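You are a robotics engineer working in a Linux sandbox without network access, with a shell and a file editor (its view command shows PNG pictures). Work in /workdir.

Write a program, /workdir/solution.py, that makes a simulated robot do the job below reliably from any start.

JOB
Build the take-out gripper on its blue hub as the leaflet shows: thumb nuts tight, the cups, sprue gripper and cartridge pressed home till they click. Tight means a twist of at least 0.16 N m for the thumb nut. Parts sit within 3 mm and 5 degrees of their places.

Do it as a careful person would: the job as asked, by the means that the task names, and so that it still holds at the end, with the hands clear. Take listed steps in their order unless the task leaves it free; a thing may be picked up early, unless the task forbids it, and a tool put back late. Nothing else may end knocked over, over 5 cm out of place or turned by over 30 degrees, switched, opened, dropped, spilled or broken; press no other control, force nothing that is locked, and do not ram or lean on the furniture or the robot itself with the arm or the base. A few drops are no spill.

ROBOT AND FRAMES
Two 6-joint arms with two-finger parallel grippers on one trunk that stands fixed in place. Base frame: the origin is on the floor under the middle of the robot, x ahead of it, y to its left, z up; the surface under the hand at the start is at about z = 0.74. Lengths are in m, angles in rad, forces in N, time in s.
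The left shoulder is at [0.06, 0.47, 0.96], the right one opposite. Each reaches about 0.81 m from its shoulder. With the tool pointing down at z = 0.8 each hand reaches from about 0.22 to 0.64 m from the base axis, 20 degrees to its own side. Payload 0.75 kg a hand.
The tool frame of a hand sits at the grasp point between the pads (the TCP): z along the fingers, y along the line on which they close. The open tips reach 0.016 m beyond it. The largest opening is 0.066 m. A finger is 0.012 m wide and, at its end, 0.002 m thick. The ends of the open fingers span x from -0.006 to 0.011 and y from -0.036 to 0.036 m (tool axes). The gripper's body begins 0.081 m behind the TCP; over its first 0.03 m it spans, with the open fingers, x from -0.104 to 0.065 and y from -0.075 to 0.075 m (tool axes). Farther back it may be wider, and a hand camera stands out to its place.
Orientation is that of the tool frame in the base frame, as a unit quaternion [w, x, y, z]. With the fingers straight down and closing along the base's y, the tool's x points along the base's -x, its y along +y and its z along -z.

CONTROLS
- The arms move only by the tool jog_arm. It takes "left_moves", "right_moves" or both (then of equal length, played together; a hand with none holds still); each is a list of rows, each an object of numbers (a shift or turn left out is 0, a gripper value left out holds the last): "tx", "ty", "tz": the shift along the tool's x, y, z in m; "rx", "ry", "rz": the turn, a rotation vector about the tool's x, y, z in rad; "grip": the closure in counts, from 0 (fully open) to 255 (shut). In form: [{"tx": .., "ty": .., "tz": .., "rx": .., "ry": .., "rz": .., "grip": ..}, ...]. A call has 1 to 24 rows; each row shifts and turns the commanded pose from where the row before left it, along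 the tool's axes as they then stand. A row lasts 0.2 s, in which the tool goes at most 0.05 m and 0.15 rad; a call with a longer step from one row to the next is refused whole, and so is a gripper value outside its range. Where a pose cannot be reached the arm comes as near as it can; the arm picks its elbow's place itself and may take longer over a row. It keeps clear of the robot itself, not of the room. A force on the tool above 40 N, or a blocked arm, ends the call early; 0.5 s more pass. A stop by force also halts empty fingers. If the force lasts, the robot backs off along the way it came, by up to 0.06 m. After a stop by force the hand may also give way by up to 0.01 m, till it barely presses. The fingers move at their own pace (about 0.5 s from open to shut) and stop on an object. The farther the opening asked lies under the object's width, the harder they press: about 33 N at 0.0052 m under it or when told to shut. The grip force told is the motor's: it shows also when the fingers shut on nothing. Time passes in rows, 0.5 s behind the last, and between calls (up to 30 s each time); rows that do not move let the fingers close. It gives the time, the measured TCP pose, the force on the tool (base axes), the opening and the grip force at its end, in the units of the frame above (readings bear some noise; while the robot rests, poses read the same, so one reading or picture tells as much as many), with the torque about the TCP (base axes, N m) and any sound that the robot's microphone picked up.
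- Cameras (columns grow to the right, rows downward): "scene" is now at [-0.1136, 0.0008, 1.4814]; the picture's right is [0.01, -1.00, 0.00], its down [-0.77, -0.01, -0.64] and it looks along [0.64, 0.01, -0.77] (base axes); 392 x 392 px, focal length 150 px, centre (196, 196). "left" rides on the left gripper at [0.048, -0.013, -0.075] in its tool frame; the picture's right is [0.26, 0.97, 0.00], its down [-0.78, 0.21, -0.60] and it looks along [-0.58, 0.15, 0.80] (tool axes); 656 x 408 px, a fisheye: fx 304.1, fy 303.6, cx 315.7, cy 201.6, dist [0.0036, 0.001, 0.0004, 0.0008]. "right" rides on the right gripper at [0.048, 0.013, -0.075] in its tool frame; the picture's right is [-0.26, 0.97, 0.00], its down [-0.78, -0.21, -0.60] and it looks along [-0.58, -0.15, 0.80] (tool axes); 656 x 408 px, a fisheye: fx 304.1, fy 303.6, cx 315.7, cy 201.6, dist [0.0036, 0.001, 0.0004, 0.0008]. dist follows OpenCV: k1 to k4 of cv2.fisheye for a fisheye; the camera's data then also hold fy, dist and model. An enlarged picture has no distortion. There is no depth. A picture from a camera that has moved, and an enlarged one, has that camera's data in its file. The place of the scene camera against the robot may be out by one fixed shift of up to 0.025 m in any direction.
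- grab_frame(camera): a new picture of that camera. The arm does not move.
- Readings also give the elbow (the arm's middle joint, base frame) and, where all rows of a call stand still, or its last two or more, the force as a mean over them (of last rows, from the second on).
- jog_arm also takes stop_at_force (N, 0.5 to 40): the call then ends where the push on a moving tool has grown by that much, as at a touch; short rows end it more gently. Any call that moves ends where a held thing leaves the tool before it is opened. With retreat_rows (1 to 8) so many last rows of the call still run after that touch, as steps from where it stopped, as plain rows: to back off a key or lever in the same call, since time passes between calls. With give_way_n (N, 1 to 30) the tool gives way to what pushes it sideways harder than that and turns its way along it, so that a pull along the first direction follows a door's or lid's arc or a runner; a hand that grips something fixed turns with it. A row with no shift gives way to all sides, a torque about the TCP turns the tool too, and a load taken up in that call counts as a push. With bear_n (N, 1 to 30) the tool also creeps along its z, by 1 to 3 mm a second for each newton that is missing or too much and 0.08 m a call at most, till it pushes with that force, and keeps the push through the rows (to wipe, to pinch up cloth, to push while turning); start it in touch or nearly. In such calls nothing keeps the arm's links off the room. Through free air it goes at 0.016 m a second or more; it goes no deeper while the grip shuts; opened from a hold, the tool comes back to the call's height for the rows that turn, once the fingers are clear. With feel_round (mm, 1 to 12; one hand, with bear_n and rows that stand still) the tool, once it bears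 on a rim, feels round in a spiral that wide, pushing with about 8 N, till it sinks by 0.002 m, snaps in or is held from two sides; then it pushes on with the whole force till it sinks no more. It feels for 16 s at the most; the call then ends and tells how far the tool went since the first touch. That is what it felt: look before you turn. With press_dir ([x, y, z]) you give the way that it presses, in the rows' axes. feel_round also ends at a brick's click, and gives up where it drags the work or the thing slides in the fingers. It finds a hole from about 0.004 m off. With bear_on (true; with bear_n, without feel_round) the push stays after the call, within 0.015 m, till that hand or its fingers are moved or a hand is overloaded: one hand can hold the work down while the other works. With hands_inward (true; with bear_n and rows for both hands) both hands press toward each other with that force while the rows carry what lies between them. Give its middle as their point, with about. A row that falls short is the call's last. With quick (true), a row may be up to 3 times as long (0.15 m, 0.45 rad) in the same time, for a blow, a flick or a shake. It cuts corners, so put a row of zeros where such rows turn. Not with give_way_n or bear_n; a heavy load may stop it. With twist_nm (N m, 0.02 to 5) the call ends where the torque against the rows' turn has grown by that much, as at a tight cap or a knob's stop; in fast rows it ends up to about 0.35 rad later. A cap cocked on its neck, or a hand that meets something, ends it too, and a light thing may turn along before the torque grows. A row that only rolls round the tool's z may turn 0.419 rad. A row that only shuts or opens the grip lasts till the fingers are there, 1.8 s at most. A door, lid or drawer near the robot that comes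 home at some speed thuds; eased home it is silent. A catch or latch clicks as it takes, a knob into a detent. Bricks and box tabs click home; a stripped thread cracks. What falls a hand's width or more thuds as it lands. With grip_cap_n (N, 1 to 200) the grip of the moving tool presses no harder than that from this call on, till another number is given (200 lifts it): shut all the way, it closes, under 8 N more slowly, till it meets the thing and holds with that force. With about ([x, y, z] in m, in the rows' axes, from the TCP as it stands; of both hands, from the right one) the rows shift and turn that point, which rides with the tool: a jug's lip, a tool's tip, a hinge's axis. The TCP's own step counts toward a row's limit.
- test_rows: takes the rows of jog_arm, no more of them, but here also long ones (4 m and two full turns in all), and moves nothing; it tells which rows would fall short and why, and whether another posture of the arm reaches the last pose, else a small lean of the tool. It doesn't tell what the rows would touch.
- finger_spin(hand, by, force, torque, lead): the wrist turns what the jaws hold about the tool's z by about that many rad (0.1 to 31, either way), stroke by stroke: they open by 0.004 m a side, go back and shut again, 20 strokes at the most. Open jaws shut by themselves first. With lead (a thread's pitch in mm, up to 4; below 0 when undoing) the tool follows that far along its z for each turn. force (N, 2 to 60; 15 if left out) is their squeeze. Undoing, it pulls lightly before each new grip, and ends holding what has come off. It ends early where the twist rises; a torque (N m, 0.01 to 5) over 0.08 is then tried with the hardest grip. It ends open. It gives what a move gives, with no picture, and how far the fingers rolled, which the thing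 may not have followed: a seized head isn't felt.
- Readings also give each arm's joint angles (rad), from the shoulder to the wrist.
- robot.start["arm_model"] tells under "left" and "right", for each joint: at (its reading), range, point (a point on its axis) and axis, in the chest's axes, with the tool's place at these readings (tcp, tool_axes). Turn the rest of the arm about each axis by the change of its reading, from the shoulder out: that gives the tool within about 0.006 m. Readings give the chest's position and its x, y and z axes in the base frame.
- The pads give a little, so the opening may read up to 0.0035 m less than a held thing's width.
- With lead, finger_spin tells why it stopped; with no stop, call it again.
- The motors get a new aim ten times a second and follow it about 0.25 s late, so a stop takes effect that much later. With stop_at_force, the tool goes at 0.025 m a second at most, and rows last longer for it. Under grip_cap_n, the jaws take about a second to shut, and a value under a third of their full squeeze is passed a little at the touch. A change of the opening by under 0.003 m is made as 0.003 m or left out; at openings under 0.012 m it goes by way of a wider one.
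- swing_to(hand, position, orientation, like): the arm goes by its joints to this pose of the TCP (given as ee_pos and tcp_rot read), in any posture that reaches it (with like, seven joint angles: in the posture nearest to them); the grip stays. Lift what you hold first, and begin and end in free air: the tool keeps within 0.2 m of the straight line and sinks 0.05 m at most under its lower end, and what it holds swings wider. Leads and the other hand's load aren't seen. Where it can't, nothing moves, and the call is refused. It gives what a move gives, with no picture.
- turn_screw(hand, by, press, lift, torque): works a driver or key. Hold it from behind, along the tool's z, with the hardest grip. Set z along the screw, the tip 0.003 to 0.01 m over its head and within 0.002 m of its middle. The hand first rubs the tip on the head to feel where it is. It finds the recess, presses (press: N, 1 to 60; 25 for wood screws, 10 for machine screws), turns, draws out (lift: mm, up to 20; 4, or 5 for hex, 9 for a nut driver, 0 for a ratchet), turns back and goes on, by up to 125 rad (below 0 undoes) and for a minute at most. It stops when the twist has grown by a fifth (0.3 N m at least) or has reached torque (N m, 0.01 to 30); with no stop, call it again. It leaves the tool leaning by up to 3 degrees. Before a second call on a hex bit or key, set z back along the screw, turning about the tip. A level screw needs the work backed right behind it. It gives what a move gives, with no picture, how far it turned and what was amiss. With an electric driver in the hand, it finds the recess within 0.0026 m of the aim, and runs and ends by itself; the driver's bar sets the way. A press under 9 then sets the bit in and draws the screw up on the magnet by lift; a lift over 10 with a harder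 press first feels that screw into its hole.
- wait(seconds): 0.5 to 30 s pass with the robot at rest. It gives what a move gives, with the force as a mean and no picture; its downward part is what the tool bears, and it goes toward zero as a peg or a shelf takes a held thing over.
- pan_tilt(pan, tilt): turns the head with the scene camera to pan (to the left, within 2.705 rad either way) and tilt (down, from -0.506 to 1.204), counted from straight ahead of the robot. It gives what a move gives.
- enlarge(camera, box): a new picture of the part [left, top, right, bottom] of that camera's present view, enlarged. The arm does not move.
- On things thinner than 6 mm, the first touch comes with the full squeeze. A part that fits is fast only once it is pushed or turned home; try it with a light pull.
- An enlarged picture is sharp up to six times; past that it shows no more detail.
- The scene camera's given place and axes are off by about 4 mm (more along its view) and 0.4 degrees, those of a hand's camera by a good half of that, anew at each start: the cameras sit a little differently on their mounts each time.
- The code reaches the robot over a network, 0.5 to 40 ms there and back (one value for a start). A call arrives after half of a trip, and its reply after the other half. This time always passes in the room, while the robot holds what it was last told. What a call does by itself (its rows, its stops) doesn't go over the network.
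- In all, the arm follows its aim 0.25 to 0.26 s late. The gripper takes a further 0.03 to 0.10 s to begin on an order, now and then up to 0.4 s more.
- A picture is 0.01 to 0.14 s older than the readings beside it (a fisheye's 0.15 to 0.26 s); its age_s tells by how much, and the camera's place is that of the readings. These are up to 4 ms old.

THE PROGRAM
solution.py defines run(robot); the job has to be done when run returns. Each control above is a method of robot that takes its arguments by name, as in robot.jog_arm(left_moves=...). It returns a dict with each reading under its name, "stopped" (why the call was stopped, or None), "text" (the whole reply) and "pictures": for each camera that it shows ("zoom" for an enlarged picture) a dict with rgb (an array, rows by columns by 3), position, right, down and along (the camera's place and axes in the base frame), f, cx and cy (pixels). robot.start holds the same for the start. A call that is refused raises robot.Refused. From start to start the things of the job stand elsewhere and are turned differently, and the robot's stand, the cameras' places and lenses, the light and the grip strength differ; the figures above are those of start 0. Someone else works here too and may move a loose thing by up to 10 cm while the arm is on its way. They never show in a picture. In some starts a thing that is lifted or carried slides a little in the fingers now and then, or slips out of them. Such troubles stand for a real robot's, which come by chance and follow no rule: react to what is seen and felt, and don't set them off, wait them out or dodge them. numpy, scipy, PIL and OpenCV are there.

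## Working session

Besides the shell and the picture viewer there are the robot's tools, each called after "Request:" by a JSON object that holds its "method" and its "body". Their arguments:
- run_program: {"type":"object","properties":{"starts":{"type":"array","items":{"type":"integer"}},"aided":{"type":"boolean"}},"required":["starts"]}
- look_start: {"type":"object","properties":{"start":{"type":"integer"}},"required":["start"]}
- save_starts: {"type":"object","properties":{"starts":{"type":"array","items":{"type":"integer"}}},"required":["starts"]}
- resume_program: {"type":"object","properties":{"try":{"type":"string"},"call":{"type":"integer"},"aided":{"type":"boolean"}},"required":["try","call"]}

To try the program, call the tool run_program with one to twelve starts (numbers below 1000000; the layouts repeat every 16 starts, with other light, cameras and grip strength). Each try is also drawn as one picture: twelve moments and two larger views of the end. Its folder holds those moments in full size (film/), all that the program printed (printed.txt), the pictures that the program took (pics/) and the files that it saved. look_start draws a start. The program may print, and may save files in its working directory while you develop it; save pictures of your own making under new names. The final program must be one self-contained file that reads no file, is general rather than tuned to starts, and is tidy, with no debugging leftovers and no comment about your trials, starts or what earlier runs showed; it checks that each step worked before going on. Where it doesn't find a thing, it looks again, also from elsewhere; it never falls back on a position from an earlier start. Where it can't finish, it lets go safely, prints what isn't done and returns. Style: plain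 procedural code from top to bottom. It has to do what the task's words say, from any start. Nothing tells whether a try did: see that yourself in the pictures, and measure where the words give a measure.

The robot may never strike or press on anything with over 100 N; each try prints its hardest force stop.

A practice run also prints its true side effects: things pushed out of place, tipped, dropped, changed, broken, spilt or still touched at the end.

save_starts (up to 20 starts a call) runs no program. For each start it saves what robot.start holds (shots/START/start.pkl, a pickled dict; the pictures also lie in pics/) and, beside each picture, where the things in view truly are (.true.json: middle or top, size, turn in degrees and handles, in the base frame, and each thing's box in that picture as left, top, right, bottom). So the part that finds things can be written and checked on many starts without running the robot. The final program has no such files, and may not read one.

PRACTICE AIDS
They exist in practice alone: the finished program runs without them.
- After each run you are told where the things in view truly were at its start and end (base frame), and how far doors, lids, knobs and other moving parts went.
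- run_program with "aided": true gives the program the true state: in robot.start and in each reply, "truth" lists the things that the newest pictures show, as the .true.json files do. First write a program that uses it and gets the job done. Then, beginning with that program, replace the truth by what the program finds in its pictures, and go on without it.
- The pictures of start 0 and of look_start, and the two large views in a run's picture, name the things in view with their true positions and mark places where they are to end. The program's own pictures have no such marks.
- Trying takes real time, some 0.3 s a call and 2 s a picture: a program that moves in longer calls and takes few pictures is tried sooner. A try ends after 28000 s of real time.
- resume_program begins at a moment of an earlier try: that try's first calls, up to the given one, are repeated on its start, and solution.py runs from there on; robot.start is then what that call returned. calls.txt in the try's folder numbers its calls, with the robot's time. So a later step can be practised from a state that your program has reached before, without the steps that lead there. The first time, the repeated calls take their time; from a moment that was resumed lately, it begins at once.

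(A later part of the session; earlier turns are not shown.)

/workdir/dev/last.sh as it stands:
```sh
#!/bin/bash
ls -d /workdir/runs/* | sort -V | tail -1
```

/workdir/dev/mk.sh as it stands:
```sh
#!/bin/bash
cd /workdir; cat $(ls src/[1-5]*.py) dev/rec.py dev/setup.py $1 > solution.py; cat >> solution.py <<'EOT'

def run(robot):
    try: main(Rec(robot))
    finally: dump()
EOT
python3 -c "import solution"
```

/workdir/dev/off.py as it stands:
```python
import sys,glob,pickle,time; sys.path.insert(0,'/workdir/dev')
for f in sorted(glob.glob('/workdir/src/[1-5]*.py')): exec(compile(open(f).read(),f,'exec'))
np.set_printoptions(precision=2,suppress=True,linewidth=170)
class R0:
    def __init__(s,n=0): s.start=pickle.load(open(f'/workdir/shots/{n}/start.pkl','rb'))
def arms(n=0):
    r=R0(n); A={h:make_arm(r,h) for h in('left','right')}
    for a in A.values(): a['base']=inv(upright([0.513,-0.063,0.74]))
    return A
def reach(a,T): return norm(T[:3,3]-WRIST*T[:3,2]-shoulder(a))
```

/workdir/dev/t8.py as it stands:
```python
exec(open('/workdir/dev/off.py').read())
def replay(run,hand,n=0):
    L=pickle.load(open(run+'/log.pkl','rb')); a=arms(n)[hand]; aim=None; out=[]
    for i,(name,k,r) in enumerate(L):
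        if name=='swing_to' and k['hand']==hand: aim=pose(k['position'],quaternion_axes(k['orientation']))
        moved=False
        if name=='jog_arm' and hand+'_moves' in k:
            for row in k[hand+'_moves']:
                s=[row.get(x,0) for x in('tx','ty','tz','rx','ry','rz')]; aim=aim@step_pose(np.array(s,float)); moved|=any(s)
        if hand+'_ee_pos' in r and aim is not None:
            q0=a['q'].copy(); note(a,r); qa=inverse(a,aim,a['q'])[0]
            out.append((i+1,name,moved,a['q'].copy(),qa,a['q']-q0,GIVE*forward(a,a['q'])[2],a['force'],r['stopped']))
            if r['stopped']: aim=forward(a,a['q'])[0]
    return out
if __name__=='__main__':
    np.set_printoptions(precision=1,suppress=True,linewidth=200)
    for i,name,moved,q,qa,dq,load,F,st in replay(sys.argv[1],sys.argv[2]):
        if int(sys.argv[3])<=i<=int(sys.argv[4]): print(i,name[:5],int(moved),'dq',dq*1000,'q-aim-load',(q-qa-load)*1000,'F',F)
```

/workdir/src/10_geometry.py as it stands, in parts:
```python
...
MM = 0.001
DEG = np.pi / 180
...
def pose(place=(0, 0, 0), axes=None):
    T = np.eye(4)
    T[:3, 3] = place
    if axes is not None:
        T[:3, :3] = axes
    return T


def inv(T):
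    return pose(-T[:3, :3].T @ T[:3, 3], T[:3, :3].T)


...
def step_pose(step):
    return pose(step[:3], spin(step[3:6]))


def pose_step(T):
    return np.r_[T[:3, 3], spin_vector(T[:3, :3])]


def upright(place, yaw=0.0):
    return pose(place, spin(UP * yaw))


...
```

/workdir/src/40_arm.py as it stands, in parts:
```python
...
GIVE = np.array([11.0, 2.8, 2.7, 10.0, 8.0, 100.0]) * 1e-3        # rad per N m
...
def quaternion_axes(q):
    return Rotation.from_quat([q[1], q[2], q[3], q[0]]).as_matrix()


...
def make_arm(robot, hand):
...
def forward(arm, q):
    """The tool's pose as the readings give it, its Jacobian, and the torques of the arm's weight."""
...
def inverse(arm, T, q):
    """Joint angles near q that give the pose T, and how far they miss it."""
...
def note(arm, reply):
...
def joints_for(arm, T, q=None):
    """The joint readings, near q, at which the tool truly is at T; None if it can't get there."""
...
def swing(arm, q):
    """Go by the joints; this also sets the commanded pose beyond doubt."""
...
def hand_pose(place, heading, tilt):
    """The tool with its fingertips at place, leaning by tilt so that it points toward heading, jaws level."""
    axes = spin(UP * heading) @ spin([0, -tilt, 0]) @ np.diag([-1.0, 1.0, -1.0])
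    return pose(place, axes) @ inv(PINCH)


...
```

```bash
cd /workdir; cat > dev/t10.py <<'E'
exec(open('/workdir/dev/t8.py').read().split("if __name__")[0])
np.set_printoptions(precision=1,suppress=True,linewidth=220)
a=arms(0)['right']; last=None
for i,name,moved,q,qa,dq,load,F,st in replay(sys.argv[1],sys.argv[2]):
    if int(sys.argv[3])<=i<=int(sys.argv[4]) and last is not None:
        T,J,_=forward(a,q); res=q-qa-load
        print(i,int(moved),'daim',(qa-last)*1000,'dq',dq*1000,'res',res*1000,'F',F, 'q3 %.2f'%q[2])
    last=qa
E
python3 dev/t10.py runs/016_start0 right 48 100; python3 dev/t10.py runs/016_start0 right 134 166
```

```text
48 1 daim [-331.6  234.8 -714.6 -130.8  506.1  122.7] dq [-331.2  203.4 -704.9 -132.2  502.2  131.6] res [  0.6 -16.2   1.8  -1.2  -3.1   0.8] F [-2.  -1.3 -0.1] q3 0.70
51 1 daim [  1.  -16.8  -1.8  16.6 -12.3   0.4] dq [ 0.2  2.3 -2.6  8.5 -2.2 -0.3] res [-0.1  2.9  1.  -9.2  6.9  0.2] F [-4.6 -2.7 -2.1] q3 0.69
52 1 daim [ 0.2  2.3 -2.6  1.3 -0.5 -0.3] dq [ -0.4   0.4 -11.7   0.3   3.1   3.2] res [ -0.8   1.   -8.  -10.2  10.4   3.7] F [-6.2 -4.2 -2.1] q3 0.68
53 1 daim [ -0.4  28.8 -11.6   1.6   9.9   3.2] dq [ 0.2 20.8 -8.6  6.6  5.   0.1] res [-0.2 -7.1 -4.9 -5.1  5.6  0.6] F [-5.8 -4.3 -1.7] q3 0.67
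54 1 daim [  0.2 -28.8  -8.6  -6.4   5.    0.1] dq [ -0.1  -1.7 -19.4  -3.3  13.8   0. ] res [ -0.5  20.  -15.7  -2.   14.3   0.5] F [-2.8 -1.3 -3. ] q3 0.65
55 1 daim [ -0.1  17.6 -19.4   1.4  20.    0. ] dq [ 0.   0.1 -4.5 -0.8  4.4  1.4] res [-0.4  2.5 -0.8 -4.2 -1.3  1.9] F [ 1.7  0.9 -1.7] q3 0.65
56 1 daim [ 0.  24.2 -4.5 -0.8  3.2  1.4] dq [ 0.3 17.  -8.3  0.9 11.8  1. ] res [-0.1 -4.8 -4.6 -2.4  7.5  1.5] F [-7.8 -5.3 -1.8] q3 0.64
57 1 daim [  0.3 -27.8  -8.3  -4.7   0.2   1. ] dq [  0.1  -0.6 -17.7  -7.7  -3.8   3.1] res [ -0.3  22.4 -14.1  -5.4   3.4   3.5] F [ 2.2  1.1 -2. ] q3 0.62
58 1 daim [  0.1  18.1 -17.7  -1.4  16.6   3.1] dq [ -0.4  -1.5 -14.3   0.4  20.7   0.8] res [ -0.8   2.8 -10.7  -3.5   7.5   1.3] F [-6.9 -4.9 -2.3] q3 0.61
59 1 daim [ -0.4  26.3 -14.3   0.5   9.2   0.9] dq [  0.2  23.9 -18.4  -0.   11.5  -1. ] res [ -0.2   0.4 -14.8  -4.    9.9  -0.5] F [-7.6 -5.8 -2. ] q3 0.59
60 1 daim [  0.2  -5.7 -18.4  -0.   11.1  -1. ] dq [ -0.2   3.4 -31.8  -0.1  20.1   5. ] res [ -0.6   9.5 -28.2  -4.1  18.9   5.4] F [-5.8 -3.1 -1.6] q3 0.56
61 1 daim [ -0.2  26.9 -31.8  -4.3  19.2   5. ] dq [ -0.   19.  -20.7  -0.5  12.6  -1.9] res [ -0.4   1.5 -17.   -0.2  12.4  -1.4] F [-9.2 -5.2 -1.9] q3 0.54
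62 1 daim [ -0.   -6.  -20.7  -2.1  14.1  -1.9] dq [  0.4   1.4 -13.5  -4.2   6.7   1.4] res [-0.   8.9 -9.8 -2.4  5.   1.9] F [-1.3 -0.5 -1.2] q3 0.52
63 1 daim [  0.4  19.9 -13.4   1.4  10.8   1.4] dq [-0.6  0.8 -0.1  0.4  7.7 -0.8] res [ -1.  -10.2   3.5  -3.4   1.9  -0.4] F [-7.3 -4.8 -1.8] q3 0.52
64 1 daim [ -0.6 -16.9  -0.2   0.4   2.   -0.8] dq [  0.4   3.3 -23.5  -1.   20.1  -0.1] res [ -0.   10.  -19.8  -4.7  20.1   0.4] F [-5.4 -4.2 -1.9] q3 0.50
65 1 daim [  0.4  44.  -23.4  -1.   13.7  -0.1] dq [ -0.3  28.  -17.7   1.4  -1.3  -0.6] res [ -0.7  -6.2 -14.   -2.4   5.2  -0.1] F [1.4 1.4 0.2] q3 0.48
66 1 daim [ -0.3   8.8 -17.7   1.4  -1.3  -0.6] dq [  0.2  13.7 -22.2   2.1  -0.1   1.3] res [ -0.2  -1.4 -18.6  -1.7   6.3   1.8] F [2.7 1.6 1.3] q3 0.46
67 1 daim [   8.  -142.7  206.1   -1.8 -123.5   -8.2] dq [   0.2 -116.4  206.    -3.9 -120.6   -4.9] res [ -7.9  25.5 -18.7  -3.9   9.1   5. ] F [ 8.9  5.5 -2.6] q3 0.67
68 1 daim [ -7.5  18.7 -22.3  14.7   2.    4.5] dq [  0.1  -2.1 -13.8  11.    6.1  -1.2] res [ -0.2   4.7 -10.2  -7.6  13.1  -0.8] F [-3.8 -1.7 -2.6] q3 0.65
69 1 daim [  0.1  26.6 -13.8  -3.5  11.5  -1.2] dq [-0.  13.3 -5.5 -0.2  0.9  1.1] res [-0.4 -8.7 -1.9 -4.3  2.6  1.5] F [-6.5 -3.7 -0.8] q3 0.65
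70 1 daim [ -0.  -15.1  -5.5  -0.2   5.7   1.1] dq [  0.1   0.4 -15.8  -2.2  12.2   2.4] res [ -0.3   6.8 -12.2  -6.3   9.    2.9] F [-6.3 -4.7 -1.7] q3 0.63
71 1 daim [  0.1  26.1 -15.8  -2.2  12.    2.4] dq [  0.1   8.7 -12.5  -0.4  -0.6   0.3] res [ -0.3 -10.7  -8.9  -4.5  -3.6   0.8] F [1.1 1.1 0.5] q3 0.62
72 1 daim [  0.1   7.4 -12.5  -0.4  12.9   0.3] dq [-0.  10.2 -3.6 -0.9 16.5  0.8] res [-0.4 -7.8  0.1 -5.   0.1  1.2] F [-3.9 -4.1 -0.9] q3 0.62
73 1 daim [ -0.  -13.8  -3.6  -0.9   3.5   0.8] dq [-0.  -1.6 -8.8 -1.1 10.5  1.4] res [-0.4  4.4 -5.1 -5.1  7.1  1.8] F [-4.6 -3.3 -2.7] q3 0.61
74 1 daim [-0.  19.3 -8.7 -1.1  5.6  1.4] dq [ -0.1  18.1 -24.    0.3  13.7   1.1] res [ -0.4   3.1 -20.3  -3.7  15.3   1.6] F [-8.3 -5.5 -2.2] q3 0.58
75 1 daim [ -0.1  -4.5 -24.   -4.4  14.3   1.1] dq [ 0.2 -0.1 -4.  -4.4  3.3  0.8] res [-0.2  7.5 -0.4 -3.7  4.2  1.3] F [-4.2 -2.8 -2.2] q3 0.58
76 1 daim [ 0.2 -0.1 -4.   0.6  3.9  0.8] dq [-0.2 -0.5 -4.8 -0.9  4.3  0.8] res [-0.6  7.1 -1.1 -5.2  4.6  1.3] F [-4.1 -2.  -1.8] q3 0.57
77 1 daim [-0.2 -0.5 -4.8  3.   4.2  0.8] dq [  0.3  -0.7 -15.2   2.6   9.9  -2.2] res [ -0.1   7.  -11.6  -5.6  10.3  -1.8] F [ 0.7  0.6 -0.3] q3 0.56
78 1 daim [  0.3  25.1 -15.2  -5.7  10.2  -2.2] dq [ -0.3  16.4 -16.   -0.2   7.2  -0.1] res [ -0.7  -1.9 -12.4  -0.1   7.2   0.4] F [-8.5 -5.2 -0.8] q3 0.54
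79 1 daim [ -0.3 -10.  -16.   -1.   11.   -0.1] dq [ -0.1   1.8 -40.7  -2.1  28.9   7.4] res [ -0.5   9.9 -37.1  -1.2  25.    7.9] F [-8.7 -5.4 -2. ] q3 0.50
80 1 daim [ -0.1  36.8 -40.7  -2.8  27.1   7.4] dq [  0.1  38.1 -43.5  -3.   26.7   7. ] res [ -0.3  11.1 -39.8  -1.4  24.8   7.4] F [-7.9 -5.8 -1.4] q3 0.46
81 1 daim [  0.1  21.6 -43.4  -2.6  27.4   6.9] dq [  0.2   4.9 -10.1  -3.5   7.2  -0.6] res [-0.2 -5.7 -6.5 -2.3  4.5 -0.1] F [-8.3 -5.1 -1.7] q3 0.45
82 1 daim [  0.2  19.3 -10.1   1.5  -1.2  -0.6] dq [ -0.1  25.  -23.   -0.1   7.   -0.3] res [ -0.5  -0.1 -19.4  -4.   12.8   0.2] F [-6.5 -5.2 -1.1] q3 0.43
83 1 daim [ -0.1  11.4 -23.   -0.1   7.   -0.3] dq [ -0.4  31.9 -64.3   0.5  32.1  14.1] res [ -0.8  20.3 -60.6  -3.3  37.9  14.6] F [-6.  -4.1 -1.6] q3 0.36
84 1 daim [   7.4 -168.3  263.4    9.  -157.1  -23.1] dq [   4.5 -157.3  280.4    4.6 -175.2  -26.3] res [ -3.7  32.  -43.7  -7.8  19.6  11.3] F [ 9.2  6.  -1.8] q3 0.64
87 1 daim [ -3.3  47.2 -47.3  -9.6  22.   10.9] dq [-0.3  1.1 -1.6 -2.3  6.7 -0.9] res [ -0.7 -14.1   2.1  -0.6   4.3  -0.4] F [-6.2 -3.4 -1. ] q3 0.64
88 1 daim [-0.3  3.6 -1.6  3.1  2.3 -0.9] dq [ -0.1  15.8 -21.   -0.7  15.8   2.2] res [ -0.5  -2.  -17.3  -4.4  17.8   2.7] F [-8.2 -4.7 -1.4] q3 0.62
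89 1 daim [ -0.1  -9.2 -21.   -0.7  13.2   2.2] dq [ 0.1  0.6 -3.8  0.4 -1.7  0.3] res [-0.3  7.7 -0.2 -3.3  2.8  0.7] F [ 3.9  1.6 -2.8] q3 0.62
90 1 daim [ 0.1 19.9 -3.8 -4.4  5.   0.3] dq [ 0.   0.6  2.1 -0.2 -5.3 -1.9] res [ -0.4 -11.6   5.7   0.9  -7.5  -1.4] F [3.8 1.7 0.2] q3 0.62
91 1 daim [  0.  -17.8   2.   -0.6   2.9  -1.9] dq [-0.2 -0.1  3.4 -1.9  6.3  1.1] res [-0.5  6.2  7.  -0.4 -4.   1.5] F [ 1.1  0.7 -2.3] q3 0.62
92 1 daim [-0.2 -0.1  3.4  2.9 -0.6  1.1] dq [-0.1 -0.1 -0.6  0.   1.1  0.1] res [-0.5  6.2  3.1 -3.3 -2.3  0.6] F [ 4.4  2.7 -2.3] q3 0.62
93 1 daim [-0.1 -0.1 -0.6  0.   1.4  0.1] dq [-0.  -0.1 -0.   0.   0.1  0. ] res [-0.4  6.2  3.7 -3.3 -3.6  0.5] F [ 4.5  2.5 -0.8] q3 0.62
94 1 daim [-0.  -0.1 -0.   0.   1.1  0. ] dq [-0.  -0.1 -0.   0.   0.1  0. ] res [-0.4  6.2  3.7 -3.3 -4.7  0.5] F [ 4.4  2.5 -1.9] q3 0.62
95 1 daim [-0.  -0.1 -0.   0.   1.1  0. ] dq [ 0.3 -0.6  0.6 -0.6  4.1 -0.1] res [-0.1  5.7  4.3 -3.9 -1.6  0.3] F [-1.3 -0.6 -1.7] q3 0.62
96 1 daim [ 0.3 31.6  0.7 -0.6 -2.3 -0.1] dq [-0.1  7.   1.4 -0.3 -8.4 -3.3] res [ -0.5 -18.9   5.   -3.6  -7.7  -2.9] F [0.9 0.6 0.5] q3 0.62
97 1 daim [-0.1 -0.7  1.4 -0.3 -8.5 -3.3] dq [-0.1 12.2 -6.2  0.6  6.1  0.7] res [-0.5 -6.1 -2.5 -2.7  6.9  1.2] F [-2.  -0.7 -1.3] q3 0.62
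98 1 daim [  -0.2  -48.1  116.1   23.  -106.5  -42.7] dq [ -0.2 -18.4  95.7  20.4 -94.7 -35. ] res [ -0.4  23.8 -22.8  -5.3  18.7   8.8] F [ 6.8  3.9 -3.3] q3 0.71
99 1 daim [ -0.   40.1  11.9   4.8 -22.4 -11.6] dq [ -0.4   1.1  38.5  11.3 -39.8 -21.3] res [ -0.9 -15.2   3.9   1.2   1.3  -0.8] F [-4.9 -3.2  1.1] q3 0.75
100 0 daim [-0.  0. -0. -0.  0.  0.] dq [-0.1  1.6 -2.3  0.  -5.6  0.3] res [ -1.  -13.7   1.5   1.2  -4.3  -0.5] F [-0.9 -0.5  0.7] q3 0.75
134 1 daim [-338.3  111.5 -451.8    2.4  379.7 -711.3] dq [-335.3   92.4 -473.3    1.3  390.2 -709.8] res [  1.1  -1.3 -19.1  -0.4  17.3   1.7] F [-4.4 -4.8 -1.3] q3 0.66
137 1 daim [  2.9  -4.9 -17.4  11.8  -2.    2.3] dq [ -0.1  -1.1 -20.5  10.3   1.3  -0.4] res [ -1.9   2.4 -22.2  -1.9  20.5  -1. ] F [-5.9 -5.8 -2.5] q3 0.64
138 1 daim [ -0.1  28.1 -20.5  -8.6  20.2  -0.4] dq [-0.2 18.8 -7.1 -4.3 12.6  0. ] res [-2.  -6.9 -8.8  2.3 13.  -0.6] F [-5.9 -5.5 -2.3] q3 0.63
139 1 daim [ -0.2 -11.2  -7.1   8.4  -2.5   0. ] dq [ -0.3   0.8  -5.7   4.3 -12.4  -0.2] res [-2.1  5.  -7.4 -1.8  3.  -0.7] F [3.5 4.  0.4] q3 0.62
140 1 daim [-0.3  0.8 -5.7 -2.   9.2 -0.2] dq [-0.  -0.   0.9  0.  -0.9  0. ] res [-1.8  4.2 -0.9  0.2 -7.1 -0.6] F [ 5.1  5.1 -1.4] q3 0.62
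141 1 daim [-0.  -0.   0.8  0.   3.4  0. ] dq [ 0.4 -1.5 -6.9  3.7 21.2  0. ] res [-1.4  2.8 -8.6  3.9 10.8 -0.6] F [-5.5 -5.8 -1.8] q3 0.62
142 1 daim [ 0.4 -1.5 -6.9 -5.9 -0.9  0. ] dq [ -0.5  -0.3 -23.4  -7.8   7.   -0.3] res [ -2.3   4.  -25.1   2.   18.6  -0.9] F [-0.3 -1.5  0.4] q3 0.59
143 1 daim [ -0.5  32.3 -23.4   8.1  22.5  -0.3] dq [  0.4  34.8 -20.9   5.3  18.2   0.1] res [ -1.5   6.3 -22.6  -0.7  14.5  -0.5] F [ 2.8  2.8 -1.6] q3 0.57
144 1 daim [  0.4 -18.4 -21.   -7.3  12.    0.1] dq [ 0.4 -3.4 -2.1 -4.9 10.   0.2] res [-1.4 21.2 -3.8  1.7 12.5 -0.4] F [-0.6 -0.4 -2.8] q3 0.57
145 1 daim [ 0.4 14.1 -2.1  1.5 -2.3  0.2] dq [ -0.5  -0.4   5.4   0.8 -10.7  -0.2] res [-2.3  6.7  3.7  1.   4.1 -0.7] F [-3.3 -3.8 -2.6] q3 0.58
146 1 daim [ -0.5 -16.2   5.4   0.8  -1.4  -0.2] dq [  0.6  -0.6 -12.   -0.9   1.1   0.2] res [ -1.2  22.3 -13.7  -0.8   6.6  -0.3] F [ 7.7  8.1 -0.9] q3 0.56
147 1 daim [  0.6  14.8 -12.   -1.    9.8   0.2] dq [-0.1 -4.1 -6.1 -0.  14.  -0.2] res [-1.9  3.5 -7.8  0.1 10.8 -0.7] F [-3.7 -5.1 -2.6] q3 0.56
148 1 daim [-0.1 19.3 -6.1 -0.   4.  -0.2] dq [-0.2  5.3 -2.5 -0.  -1.1 -0.1] res [ -2.  -10.5  -4.2   0.1   5.7  -0.7] F [-2.7 -2.2 -0.7] q3 0.56
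149 1 daim [ -0.2 -17.3  -2.5  -0.    2.6  -0.1] dq [  0.   -2.1 -19.1  -0.   19.   -0.2] res [ -1.8   4.6 -20.8   0.1  22.   -0.8] F [-6.1 -6.6 -2.1] q3 0.54
150 1 daim [  0.   30.  -19.1  -0.   12.7  -0.2] dq [ -0.4  25.  -20.2   0.2  10.1   1.2] res [ -2.2  -0.4 -21.9   0.4  19.5   0.6] F [-3.1 -2.6 -1.4] q3 0.52
151 1 daim [ -0.4  23.9 -20.2   0.2  10.2   1.2] dq [  0.   21.3 -14.    1.    6.8  -2.4] res [ -1.8  -3.1 -15.7   1.2  16.2  -2.9] F [-7.7 -6.6 -0.2] q3 0.50
152 1 daim [  0.    7.2 -14.    1.1   6.8  -2.4] dq [ -0.1   5.7 -11.2   0.2   8.6   1.3] res [ -1.9  -4.7 -12.8   0.3  18.1   0.7] F [-6.3 -6.2 -0.9] q3 0.49
153 1 daim [   8.3 -131.7  179.2  -12.  -116.2   11.8] dq [   4.5  -96.7  160.7  -11.5 -113.7    8. ] res [ -5.8  30.8 -31.4   0.7  20.3  -3. ] F [ 6.3  7.4 -1. ] q3 0.65
154 1 daim [ -3.9  54.8 -29.7   0.6  10.9  -2.4] dq [ -0.3  26.7 -24.2   0.1  15.7  -0.3] res [ -2.2   2.5 -25.9   0.2  25.2  -0.8] F [-7.7 -6.9 -1.3] q3 0.63
155 1 daim [ -0.3  12.5 -24.2   0.1  15.7  -0.3] dq [ 0.1  0.3 -0.7  0.   0.8  0. ] res [-1.7 -9.7 -2.4  0.1 10.3 -0.5] F [-7.4 -6.3 -0.8] q3 0.63
156 1 daim [ -0.2 -67.3  53.9   4.5 -26.7  -4.9] dq [  0.3 -17.9   5.6   3.1  -6.1  -4.3] res [ -1.2  39.8 -50.7  -1.2  30.8   0. ] F [ 5.9  5.6 -2.6] q3 0.63
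159 1 daim [  0.6  32.1 -49.   -1.3  27.    0.6] dq [-0.3 -1.1  0.5  0.2 -0.3  1.3] res [-2.1  6.6 -1.2  0.3  3.4  0.7] F [-2.9 -3.4 -2.7] q3 0.63
160 1 daim [-0.3 -1.1  0.5  0.2  1.4  1.3] dq [ 0.1 -0.7 -0.   0.   0.5  0. ] res [-1.7  7.  -1.7  0.2  2.6 -0.5] F [-2.4 -2.6 -2.4] q3 0.63
161 1 daim [ 0.1 -0.7 -0.   0.   1.6  0. ] dq [  0.2  -0.3 -29.9  -0.1  17.6  -0.2] res [ -1.6   7.4 -31.7   0.   18.5  -0.8] F [ 2.6  2.7 -0.9] q3 0.60
162 1 daim [  0.2  34.1 -29.9  -4.8  20.8  -0.2] dq [-0.2 15.8 -4.2 -5.3 10.8 -0. ] res [ -2.  -11.   -5.9  -0.5   8.6  -0.6] F [-3.  -3.6 -1. ] q3 0.60
163 1 daim [-0.2  4.2 -4.2  5.6  2.6 -0. ] dq [ -0.1  12.3 -12.    3.1  12.3  -0.2] res [ -1.9  -2.9 -13.7  -3.   18.4  -0.7] F [-6.1 -6.7 -2.2] q3 0.59
164 1 daim [ -0.1  20.6 -11.9  -2.6   9.   -0.2] dq [ 0.3 10.1  9.   0.2 -5.2  0.3] res [ -1.6 -13.4   7.3  -0.2   4.3  -0.2] F [-7.2 -7.3 -2.5] q3 0.60
165 1 daim [   0.7  -68.5  154.1   -1.1 -141.3    7.5] dq [   0.1  -32.7  126.8   -1.4 -129.     0.5] res [ -2.1  22.5 -20.   -0.5  16.4  -7.2] F [ 7.4  7.  -0.9] q3 0.72
166 1 daim [  0.   35.9  17.1   0.  -27.3  -0. ] dq [  0.4   5.5  19.3  -0.3 -26.3   1.2] res [ -1.7  -7.9 -17.7  -0.8  17.5  -6. ] F [ 0.  -0.8  1.6] q3 0.74
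```

```bash
cd /workdir; cat > dev/e8.py <<'E'
def main(robot):
    a=make_arm(robot,'right'); a['base']=inv(upright([0.515,-0.065,0.74]))
    swing(a,joints_for(a,hand_pose([-0.10,-0.05,0.15],40*DEG,5*DEG)))
    def go(*rows):
        note(a,robot.jog_arm(right_moves=[dict(r) for r in rows]+[{'tz':0.0}]*4))
    go()
    for d in (0.05,0.2,0.45,0.7,1.5,5):
        for k in range(10): go({'tx':d*MM*(-1)**k})
    for k in range(10): go({'tx':5*MM*(-1)**k},{'tx':0.05*MM*(-1)**k})
    for k in range(10): go({'tx':5*MM*(-1)**k},{'tx':0.0},{'tx':0.0},{'tx':0.0},{'tx':0.05*MM*(-1)**k})
    for k in range(20): go({'tx':0.2*MM})
    for k in range(10): go(*[{'tx':0.2*MM*(-1)**k}]*10)
E
dev/mk.sh dev/e8.py
cat > dev/t11.py <<'E'
exec(open('/workdir/dev/off.py').read())
L=pickle.load(open(sys.argv[1]+'/log.pkl','rb')); a=arms(0)['right']; hand='right'
for i,(name,k,r) in enumerate(L):
    if name=='swing_to': aim=pose(k['position'],quaternion_axes(k['orientation']))
    else:
        for row in k['right_moves']: aim=aim@step_pose(np.array([row.get(x,0) for x in('tx','ty','tz','rx','ry','rz')],float))
    note(a,r); T,J,w=forward(a,a['q']); tau=J.T@np.r_[a['force'],a['torque']]
    qa=a['q']-GIVE*(w+tau); qc=inverse(a,aim,a['q'])[0]
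    print(i,[round(x.get('tx',0)*1000,2) for x in k.get('right_moves',[])][:1],'aim err q',(qa-qc)*1000,'cart',pose_step(inv(aim)@forward(a,qa)[0])*1000,'pos',pose_step(inv(aim)@T)[:3]*1000)
E
```

```text
(no output)
```

Request:
{"method": "run_program", "body": {"starts": [0], "aided": true}}

```text
start 0: the program ran to its end; ended at 198 s after 112 calls; force stops 0; side effects: none; picture: runs/017_start0/film.png
truly, at the start (base frame, m): cup rail middle [0.547, 0.144, 0.771], turned -85.0 degrees; cup rail middle [0.592, 0.13, 0.771], turned -87.0 degrees; thumb nut middle [0.424, 0.143, 0.747], turned -73.0 degrees; suction cup middle [0.513, -0.211, 0.763], turned -86.0 degrees; suction cup middle [0.518, -0.275, 0.763], turned -86.0 degrees; thumb nut middle [0.487, 0.082, 0.747], turned -64.0 degrees; suction cup middle [0.577, -0.207, 0.763], turned -86.0 degrees; suction cup middle [0.581, -0.271, 0.763], turned -86.0 degrees; sprue gripper middle [0.375, -0.142, 0.78], turned -89.0 degrees; vacuum cartridge middle [0.376, -0.21, 0.771], turned -89.0 degrees; parts block middle [0.376, -0.176, 0.749], turned -89.0 degrees; peg board middle [0.547, -0.241, 0.748], turned -86.0 degrees
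truly, at the end (base frame, m): cup rail middle [0.547, 0.144, 0.771], turned -85.0 degrees; cup rail middle [0.592, 0.13, 0.771], turned -87.0 degrees; thumb nut middle [0.424, 0.143, 0.747], turned -73.0 degrees; suction cup middle [0.513, -0.211, 0.763], turned -86.0 degrees; suction cup middle [0.518, -0.275, 0.763], turned -86.0 degrees; thumb nut middle [0.487, 0.082, 0.747], turned -64.0 degrees; suction cup middle [0.577, -0.207, 0.763], turned -86.0 degrees; suction cup middle [0.581, -0.271, 0.763], turned -86.0 degrees; sprue gripper middle [0.375, -0.142, 0.78], turned -89.0 degrees; vacuum cartridge middle [0.376, -0.21, 0.771], turned -89.0 degrees; parts block middle [0.376, -0.176, 0.749], turned -89.0 degrees; peg board middle [0.547, -0.241, 0.748], turned -86.0 degrees; gripper leaflet middle [0.738, 0.037, 0.873], turned -92.0 degrees
```

```bash
cd /workdir; python3 dev/t11.py $(dev/last.sh)
```

```text
0 [] aim err q [ -2.7  -18.17   7.13  -1.72  -5.48   1.16] cart [ -0.84  -1.7   -7.11   0.53 -16.59   3.31] pos [ 8.   -2.2   8.63]
1 [0] aim err q [ -1.41 -13.85   3.16  -1.8   -6.4   -1.08] cart [ -1.78  -0.96  -6.07   0.41 -17.16  -0.25] pos [ 6.69 -2.09  8.97]
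2 [0.05] aim err q [ -2.82 -13.3    3.09  -1.33  -6.52   2.77] cart [ -1.82  -1.59  -5.81   0.14 -16.78   5.17] pos [ 6.32 -2.04  8.84]
3 [-0.05] aim err q [ -1.29 -12.03   6.17  -1.69  -3.86  -1.27] cart [-0.16 -1.   -4.3   0.9  -9.82 -0.57] pos [ 5.94 -1.91  8.97]
4 [0.05] aim err q [ -1.6  -12.1    4.56  -1.6   -3.63   0.69] cart [ -0.63  -1.11  -4.79   0.73 -11.25   1.75] pos [ 5.88 -1.91  8.96]
5 [-0.05] aim err q [ -1.63 -12.39   2.4   -0.7   -4.93   3.46] cart [ -1.57  -0.89  -5.54  -0.43 -14.93   4.92] pos [ 6.07 -1.81  8.89]
6 [0.05] aim err q [ -2.29 -12.25   2.48  -1.9   -4.42  -2.6 ] cart [ -1.48  -1.45  -5.45   0.86 -14.29  -0.95] pos [ 5.85 -1.81  8.86]
7 [-0.05] aim err q [ -1.14 -11.07   3.46  -1.35  -2.7   -0.52] cart [ -0.66  -0.82  -4.58   0.52 -10.38   0.18] pos [ 5.53 -1.72  8.93]
8 [0.05] aim err q [ -1.61 -10.14   3.36  -1.5   -2.64   1.37] cart [-0.61 -1.09 -4.14  0.78 -9.5   2.48] pos [ 5.43 -1.65  8.93]
9 [-0.05] aim err q [ -2.79 -10.6    3.58  -2.24  -2.67   0.15] cart [-0.65 -1.83 -4.3   1.59 -9.83  2.15] pos [ 5.5  -1.65  9.02]
10 [0.05] aim err q [ -0.89 -10.42   3.07  -1.33  -2.72  -0.49] cart [ -0.71  -0.69  -4.37   0.49 -10.14  -0.03] pos [ 5.41 -1.59  9.02]
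11 [-0.05] aim err q [ -2.09 -11.51   0.71  -1.45  -4.89   1.24] cart [ -2.03  -1.22  -5.58   0.27 -15.76   2.88] pos [ 5.73 -1.53  8.99]
12 [0.2] aim err q [-2.53 -9.78 -1.34 -2.17 -3.17  0.16] cart [ -2.18  -1.57  -5.27   1.12 -14.41   1.98] pos [ 5.18 -1.52  8.95]
13 [-0.2] aim err q [-0.1  -9.86 -0.16 -1.37 -3.28 -0.63] cart [ -1.74  -0.21  -5.     0.17 -13.36  -0.94] pos [ 5.27 -1.32  9.05]
14 [0.2] aim err q [ 0.71 -9.44 -1.49 -1.06 -2.54  1.71] cart [ -1.92   0.28  -5.16  -0.24 -13.5    0.72] pos [ 5.02 -1.22  8.97]
15 [-0.2] aim err q [-0.01 -9.65 -0.35 -1.18 -3.2   0.97] cart [ -1.75  -0.13  -4.95  -0.02 -13.25   0.64] pos [ 5.13 -1.21  8.98]
16 [0.2] aim err q [-0.61 -8.86 -2.29 -1.5  -2.04 -0.19] cart [ -2.07  -0.47  -5.09   0.36 -13.26  -0.03] pos [ 4.78 -1.2   8.98]
17 [-0.2] aim err q [-0.61 -9.01 -1.52 -1.51 -1.49  0.89] cart [ -1.74  -0.5   -4.95   0.46 -12.1    1.03] pos [ 4.99 -1.14  8.93]
18 [0.2] aim err q [-0.8  -8.13 -2.53 -2.16 -0.05  0.27] cart [ -1.69  -0.72  -4.78   1.2  -10.85   0.36] pos [ 4.7  -1.13  8.94]
19 [-0.2] aim err q [-0.62 -8.88 -1.74 -1.78 -1.52 -0.29] cart [ -1.8   -0.55  -4.94   0.71 -12.24  -0.24] pos [ 4.9  -1.13  8.94]
20 [0.2] aim err q [-1.5  -7.48 -3.92 -1.67  1.1   0.42] cart [ -1.85  -0.97  -4.84   0.87 -10.39   1.4 ] pos [ 4.46 -1.09  8.76]
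21 [-0.2] aim err q [-0.65 -7.95 -2.83 -2.67  0.95  4.3 ] cart [ -1.57  -0.75  -4.78   1.72 -10.01   4.06] pos [ 4.64 -1.21  8.78]
22 [0.45] aim err q [ 0.94 -6.12 -5.75 -2.3   1.44  2.22] cart [ -2.13   0.18  -4.68   1.15 -10.58   0.55] pos [ 4.17 -1.15  8.87]
23 [-0.45] aim err q [ 0.39 -7.01 -1.22 -3.02  0.96  0.47] cart [-0.94 -0.32 -3.86  2.14 -7.49 -0.96] pos [ 4.35 -1.08  8.91]
24 [0.45] aim err q [-0.23 -5.56 -3.65 -3.11  2.39  4.52] cart [-1.29 -0.63 -3.81  2.33 -7.06  3.69] pos [ 3.98 -0.98  9.07]
25 [-0.45] aim err q [-0.91 -6.69 -0.9  -3.5   0.97 -0.19] cart [-0.87 -1.08 -3.6   2.79 -6.88 -0.52] pos [ 4.44 -0.98  9.16]
26 [0.45] aim err q [-1.02 -4.89 -3.5  -3.23  2.91 -0.49] cart [-1.11 -1.07 -3.42  2.66 -5.72 -0.6 ] pos [ 4.14 -0.91  9.28]
27 [-0.45] aim err q [ 0.85 -6.82 -1.31 -2.91  0.59  1.46] cart [-1.   -0.06 -3.79  1.96 -7.74 -0.39] pos [ 4.65 -0.93  9.44]
28 [0.45] aim err q [ 0.3  -5.52 -4.4  -3.06  1.64  2.31] cart [-1.65 -0.32 -4.    2.1  -8.5   0.97] pos [ 4.16 -0.86  9.45]
29 [-0.45] aim err q [ 0.05 -6.52 -1.24 -3.37  0.8   0.37] cart [-0.95 -0.56 -3.62  2.53 -7.21 -0.86] pos [ 4.62 -0.86  9.53]
30 [0.45] aim err q [ 0.87 -4.98 -3.87 -2.92  1.83  0.44] cart [-1.37 -0.02 -3.58  2.02 -7.23 -1.43] pos [ 4.22 -0.8   9.53]
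31 [-0.45] aim err q [ 1.3  -6.56 -1.29 -3.22  0.31 -3.54] cart [-1.01  0.12 -3.65  2.21 -7.77 -5.97] pos [ 4.69 -0.8   9.61]
32 [0.7] aim err q [ 0.08 -3.91 -6.01 -3.03  2.28  1.49] cart [-1.87 -0.4  -3.63  2.17 -7.85  0.37] pos [ 3.93 -0.8   9.7 ]
33 [-0.7] aim err q [ 1.62 -5.71 -1.09 -2.5   1.6   0.73] cart [-0.58  0.38 -3.17  1.69 -5.38 -1.75] pos [ 4.64 -0.8   9.79]
34 [0.7] aim err q [-0.25 -3.87 -5.95 -2.88  2.37  3.61] cart [-1.84 -0.55 -3.59  2.07 -7.66  2.88] pos [ 3.94 -0.8   9.79]
35 [-0.7] aim err q [ 1.84 -5.88 -1.38 -2.78  0.51  0.52] cart [-0.9   0.47 -3.34  1.79 -6.95 -2.27] pos [ 4.71 -0.74  9.87]
36 [0.7] aim err q [ 0.17 -3.1  -5.38 -3.06  2.57  3.3 ] cart [-1.53 -0.39 -3.05  2.32 -6.14  2.07] pos [ 4.01 -0.74  9.87]
37 [-0.7] aim err q [ 1.34 -6.11 -1.61 -2.41  0.43  2.86] cart [-1.03  0.29 -3.52  1.46 -7.46  0.7 ] pos [ 4.71 -0.74  9.87]
38 [0.7] aim err q [ 0.34 -2.86 -4.9  -2.53  3.3   4.69] cart [-1.19 -0.23 -2.8   1.93 -4.65  3.48] pos [ 4.02 -0.74  9.96]
39 [-0.7] aim err q [ 2.1  -6.11 -2.9  -2.93 -2.41  1.21] cart [ -1.97   0.66  -3.89   1.49 -11.62  -1.89] pos [ 4.72 -0.74  9.96]
40 [0.7] aim err q [ 0.51 -2.55 -5.14 -3.14  2.39  4.67] cart [-1.42 -0.24 -2.71  2.4  -5.54  3.07] pos [ 3.77 -0.61 10.02]
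41 [-0.7] aim err q [ 1.67 -5.54 -2.61 -2.84 -2.01 -0.86] cart [ -1.76   0.44  -3.52   1.57 -10.36  -3.5 ] pos [ 4.42 -0.67 10.02]
42 [1.5] aim err q [ 0.51  0.81 -8.35 -3.36  5.54 -0.51] cart [-1.46 -0.27 -1.92  2.9  -2.27 -2.2 ] pos [ 2.79 -0.66 10.18]
43 [-1.5] aim err q [ 0.64 -4.92 -1.49 -3.5  -2.14 -2.11] cart [-1.43 -0.23 -2.89  2.44 -8.8  -3.99] pos [ 4.31 -0.66 10.26]
44 [1.5] aim err q [-1.59  0.11 -7.53 -4.07  4.47 -1.43] cart [-1.58 -1.46 -2.03  3.71 -3.26 -1.3 ] pos [ 3.01 -0.67 10.35]
45 [-1.5] aim err q [ 0.21 -4.76  1.59 -3.74  0.45  0.66] cart [ 0.04 -0.61 -1.94  3.21 -3.01 -0.93] pos [ 4.58 -0.62 10.43]
46 [1.5] aim err q [-0.47  0.26 -7.27 -3.97  4.34  0.15] cart [-1.46 -0.88 -1.89  3.52 -2.98 -0.8 ] pos [ 3.13 -0.68 10.51]
47 [-1.5] aim err q [ 1.53 -6.   -0.65 -2.9  -1.89 -0.55] cart [-1.18  0.31 -3.2   1.78 -8.74 -3.09] pos [ 5.06 -0.89 10.46]
48 [1.5] aim err q [ 0.14  0.26 -6.1  -3.22  6.8  -2.71] cart [-0.57 -0.5  -1.57  3.06  0.7  -4.  ] pos [ 3.39 -0.81 10.53]
49 [-1.5] aim err q [ 1.03 -5.96 -0.28 -2.8  -3.27 -1.21] cart [-1.36  0.09 -3.08  1.66 -9.7  -3.22] pos [ 4.99 -0.82 10.61]
50 [1.5] aim err q [ 0.45 -0.56 -7.54 -2.62  3.84  4.32] cart [-1.67 -0.14 -2.38  2.02 -4.45  2.97] pos [ 3.49 -0.82 10.61]
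51 [-1.5] aim err q [ 1.07 -5.81  0.27 -2.77 -2.37 -2.1 ] cart [-0.99  0.09 -2.85  1.77 -8.11 -4.15] pos [ 4.99 -0.82 10.61]
52 [5.0] aim err q [-1.68 11.42 -5.66 -3.31  8.92 -0.28] cart [ 1.08 -1.52  4.1   4.49 14.36  0.04] pos [ 4.33 -0.99 16.16]
53 [-5.0] aim err q [ 1.81 -6.53  6.62 -2.16 -8.46 -0.21] cart [-0.25  0.54 -1.44  1.05 -8.51 -2.84] pos [ 7.6  -0.81 13.3 ]
54 [5.0] aim err q [ 0.93 10.99 -6.51 -1.45  9.19  4.92] cart [ 0.95  0.15  3.64  2.45 13.49  3.38] pos [ 3.95 -0.83 15.59]
55 [-5.0] aim err q [-0.22 -7.35  4.3  -3.24 -8.01  2.88] cart [ -1.07  -0.64  -2.49   2.05 -11.28   1.89] pos [ 7.13 -0.61 12.56]
56 [5.0] aim err q [ 0.7  11.32 -6.58 -1.72  9.82  1.09] cart [ 1.07 -0.03  3.79  2.78 14.36 -0.33] pos [ 3.79 -0.63 15.34]
57 [-5.0] aim err q [-0.37 -7.71  3.54 -3.5  -6.82  2.45] cart [ -1.12  -0.77  -2.89   2.32 -11.23   1.53] pos [ 6.89 -0.84 11.96]
58 [5.0] aim err q [ 0.56 11.34 -6.94 -1.72 10.91 -0.31] cart [ 1.18 -0.1   3.7   2.84 15.12 -1.59] pos [ 3.93 -0.8  15.45]
59 [-5.0] aim err q [ 1.29 -7.28  5.18 -2.47 -6.52  0.72] cart [-0.42  0.22 -2.22  1.38 -8.79 -1.48] pos [ 7.43 -0.68 12.49]
60 [5.0] aim err q [-0.22 10.92 -9.3  -2.43 10.73  1.17] cart [ 0.3  -0.57  2.85  3.35 12.11  0.43] pos [ 3.3  -0.61 14.75]
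61 [-5.0] aim err q [ 1.8  -8.02 -0.11 -2.42 -2.87 -1.8 ] cart [ -1.4    0.55  -4.07   1.1  -11.16  -4.42] pos [ 6.37 -0.63 10.74]
62 [5.0] aim err q [  0.05  10.45 -10.38  -2.93  12.69   1.64] cart [ 0.3  -0.53  2.31  3.82 12.47  0.46] pos [ 3.08 -0.55 13.94]
63 [-5.0] aim err q [ 1.75 -8.8   3.56 -2.72 -5.7  -0.04] cart [ -0.9    0.44  -3.43   1.36 -11.11  -2.76] pos [ 7.12 -0.55 11.63]
64 [5.0] aim err q [-1.32 10.36 -4.57 -3.38 11.41  5.56] cart [ 1.82 -1.41  3.86  4.79 16.86  5.5 ] pos [ 4.5  -0.51 15.52]
65 [-5.0] aim err q [ 0.63 -9.25  3.52 -2.43 -5.15  3.85] cart [ -0.89  -0.09  -3.66   1.23 -11.04   2.36] pos [ 7.07 -0.59 11.28]
66 [5.0] aim err q [ 0.77  9.3  -5.48 -2.08 11.86 -1.85] cart [ 1.61 -0.11  3.08  3.18 15.45 -3.46] pos [ 4.36 -0.46 14.86]
67 [-5.0] aim err q [ 1.12 -9.53  5.84 -2.18 -3.92  1.07] cart [ 0.07  0.13 -3.16  1.23 -7.76 -0.83] pos [ 7.79 -0.59 11.53]
68 [5.0] aim err q [ 0.14  9.37 -6.74 -2.42 13.32  0.29] cart [ 1.48 -0.49  2.77  3.6  15.69 -0.8 ] pos [ 4.36 -0.58 14.49]
69 [-5.0] aim err q [ 0.52 -9.17  7.73 -2.67 -6.21 -0.53] cart [ 0.21 -0.27 -2.45  1.74 -7.84 -2.04] pos [ 7.97 -0.7  12.2 ]
70 [5.0] aim err q [ 0.74  8.75 -4.8  -1.51 10.36  6.51] cart [ 1.47 -0.01  3.    2.6  14.12  5.14] pos [ 4.05 -0.58 14.47]
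71 [-5.0] aim err q [  2.18 -10.6    4.19  -2.71  -7.67  -0.71] cart [ -1.27   0.68  -4.17   1.04 -14.26  -3.83] pos [ 6.95 -0.68 10.96]
72 [5.0] aim err q [-1.46  7.97 -4.49 -2.64 11.21 -0.98] cart [ 1.55 -1.34  2.7   3.85 14.42 -0.59] pos [ 4.51 -0.76 14.54]
73 [-5.0] aim err q [  1.04 -10.28   6.05  -3.01  -6.02  -2.01] cart [ -0.38  -0.03  -3.48   1.79 -10.46  -4.14] pos [ 7.11 -0.73 11.13]
74 [5.0] aim err q [ 1.49  7.57 -2.81 -1.57  8.47  3.47] cart [ 1.63  0.35  2.96  2.44 13.05  1.32] pos [ 4.63 -0.62 14.88]
75 [-5.0] aim err q [  0.96 -10.9    6.84  -3.38  -8.7   -0.92] cart [ -0.73  -0.1   -3.57   1.91 -12.98  -3.12] pos [ 7.37 -0.65 11.33]
76 [5.0] aim err q [ 0.44  7.74 -4.07 -2.07  9.21  1.94] cart [ 1.35 -0.25  2.7   2.98 12.66  0.66] pos [ 4.45 -0.58 14.61]
77 [-5.0] aim err q [ -0.08 -11.54   6.97  -2.95  -7.31   0.81] cart [ -0.52  -0.58  -3.85   1.71 -12.08  -0.18] pos [ 7.73 -0.7  11.22]
78 [5.0] aim err q [-0.03  7.1  -3.66 -2.61 11.31  0.74] cart [ 1.8  -0.63  2.49  3.69 14.48 -0.28] pos [ 4.53 -0.53 14.03]
79 [-5.0] aim err q [  0.08 -12.09   6.88  -2.89  -7.52   1.88] cart [ -0.64  -0.48  -4.15   1.56 -12.92   0.75] pos [ 7.63 -0.51 10.89]
80 [5.0] aim err q [-0.1   7.23 -4.22 -1.83 11.39  3.4 ] cart [ 1.66 -0.52  2.4   2.97 14.18  2.76] pos [ 4.48 -0.41 13.94]
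81 [-5.0] aim err q [  3.81 -12.21   4.4   -1.84  -8.2    3.14] cart [ -1.38   1.69  -4.93  -0.16 -16.09  -1.26] pos [ 6.77 -0.3  10.13]
82 [0.2] aim err q [  1.86 -10.77   4.21  -2.78  -5.91   0.05] cart [ -0.94   0.48  -4.24   1.28 -12.65  -2.78] pos [ 6.47 -0.29 10.05]
83 [0.2] aim err q [ 2.33 -9.23  2.58 -2.26 -4.54  3.03] cart [ -0.99   0.82  -3.92   0.84 -11.34  -0.07] pos [ 6.06 -0.34 10.07]
84 [0.2] aim err q [ 0.37 -8.23  0.46 -3.29 -4.05  4.05] cart [ -1.55  -0.33  -4.     1.97 -12.04   2.52] pos [ 5.58 -0.33 10.03]
85 [0.2] aim err q [ 1.3  -7.2   0.58 -2.93 -0.52  4.03] cart [-0.66  0.14 -3.45  1.94 -7.35  1.71] pos [ 5.33 -0.27  9.95]
86 [0.2] aim err q [ 0.02 -6.82 -0.9  -3.21  0.09  4.99] cart [-1.02 -0.54 -3.67  2.31 -7.87  3.84] pos [ 5.08 -0.33  9.95]
87 [0.2] aim err q [ 0.22 -4.84 -2.   -2.77  0.56  5.39] cart [-1.05 -0.34 -2.98  2.   -6.49  4.19] pos [ 4.66 -0.25 10.06]
88 [0.2] aim err q [ 1.62 -4.62 -3.59 -2.83  0.72  2.98] cart [-1.43  0.39 -3.32  1.79 -7.7   0.38] pos [ 4.46 -0.25 10.06]
89 [0.2] aim err q [-0.09 -4.12 -5.25 -3.33  0.83  1.02] cart [-1.95 -0.54 -3.52  2.37 -8.77 -0.05] pos [ 4.26 -0.25 10.06]
90 [0.2] aim err q [ 0.25 -1.88 -3.43 -3.26  6.26  1.92] cart [-0.07 -0.5  -1.9   3.08  0.68  0.49] pos [ 4.03 -0.18 10.15]
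91 [0.2] aim err q [-0.13 -2.08 -4.07 -3.37  6.97  0.86] cart [-0.16 -0.71 -2.17  3.22  0.54 -0.22] pos [ 3.96 -0.25 10.25]
92 [0.2] aim err q [-0.31 -1.42 -4.54 -3.49  5.89  3.59] cart [-0.47 -0.79 -1.97  3.27 -0.36  2.64] pos [ 3.87 -0.26 10.35]
93 [0.2] aim err q [ 1.52 -0.52 -5.11 -2.84  7.5  -1.11] cart [-0.15  0.23 -1.68  2.64  1.63 -3.64] pos [ 3.68 -0.26 10.43]
94 [0.2] aim err q [-0.73 -0.07 -5.92 -2.74  7.83  5.52] cart [-0.38 -0.87 -1.67  2.8   1.6   5.27] pos [ 3.66 -0.48 10.5 ]
95 [0.2] aim err q [-0.28  0.78 -5.76 -3.1   6.99  2.19] cart [-0.4  -0.7  -1.21  3.09  1.75  1.34] pos [ 3.48 -0.48 10.65]
96 [0.2] aim err q [-0.41  1.24 -7.22 -2.73  6.64  4.38] cart [-0.88 -0.66 -1.38  2.65  0.43  3.81] pos [ 3.34 -0.55 10.74]
97 [0.2] aim err q [ 0.55  1.36 -8.27 -2.67  7.47  1.28] cart [-0.99 -0.15 -1.62  2.47  0.33 -0.21] pos [ 3.24 -0.56 10.81]
98 [0.2] aim err q [ 0.82  1.96 -8.1  -2.02  7.6   4.5 ] cart [-0.83  0.09 -1.27  1.93  1.28  2.98] pos [ 3.25 -0.57 10.9 ]
99 [0.2] aim err q [ 0.02  3.21 -8.37 -2.93  7.51  1.97] cart [-0.85 -0.47 -0.72  2.92  2.1   0.88] pos [ 2.94 -0.56 11.14]
100 [0.2] aim err q [-0.38  3.49 -5.22 -2.55  7.2   6.26] cart [ 0.1  -0.67  0.29  2.9   5.23  5.68] pos [ 3.32 -0.41 11.78]
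101 [0.2] aim err q [ 1.67  3.67 -5.32 -1.69  8.07  4.58] cart [0.35 0.5  0.34 1.96 6.25 2.28] pos [ 3.58 -0.35 12.05]
102 [0.2] aim err q [-0.02  9.03 -5.16 -2.52  9.92  0.02] cart [ 1.25 -0.56  3.04  3.51 13.54 -0.98] pos [ 4.22 -0.6  14.82]
103 [-0.2] aim err q [ 1.87 -0.55  1.31 -3.07  0.56  4.43] cart [0.49 0.34 0.08 2.72 1.06 1.37] pos [ 7.06 -0.69 14.3 ]
104 [0.2] aim err q [ 0.25  7.96 -5.4  -2.36 11.39  1.04] cart [ 1.37 -0.41  2.43  3.36 13.69 -0.15] pos [ 4.39 -0.5  14.1 ]
105 [-0.2] aim err q [ 0.07 -0.96  2.06 -3.41  0.04  0.85] cart [ 0.5  -0.64  0.09  3.22  0.86 -0.55] pos [ 6.82 -0.56 13.85]
106 [0.2] aim err q [ 0.22  6.44 -5.26 -2.51  9.57  3.94] cart [ 0.88 -0.42  1.73  3.24 10.5   2.74] pos [ 4.04 -0.34 13.62]
107 [-0.2] aim err q [ 0.72 -2.35  0.93 -3.09 -1.18  2.5 ] cart [-0.21 -0.19 -0.92  2.53 -2.84  0.6 ] pos [ 6.85 -0.48 13.39]
108 [0.2] aim err q [ 0.78  6.05 -2.37 -2.24  8.24  1.17] cart [ 1.52 -0.13  2.33  3.02 11.69 -0.53] pos [ 4.38 -0.36 13.93]
109 [-0.2] aim err q [ 0.56 -2.9   3.12 -1.97 -4.26  2.63] cart [-0.18 -0.06 -0.58  1.38 -4.19  1.3 ] pos [ 6.89 -0.39 13.65]
110 [0.2] aim err q [ 0.18  4.23 -5.18 -2.03  7.58  2.06] cart [ 0.29 -0.31  0.66  2.44  6.44  1.1 ] pos [ 4.86 -0.39 13.29]
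111 [-0.2] aim err q [ 2.23 -3.71  2.02 -2.91 -4.08  4.11] cart [-0.52  0.63 -1.3   1.89 -5.99  0.78] pos [ 6.81 -0.4  12.87]
```

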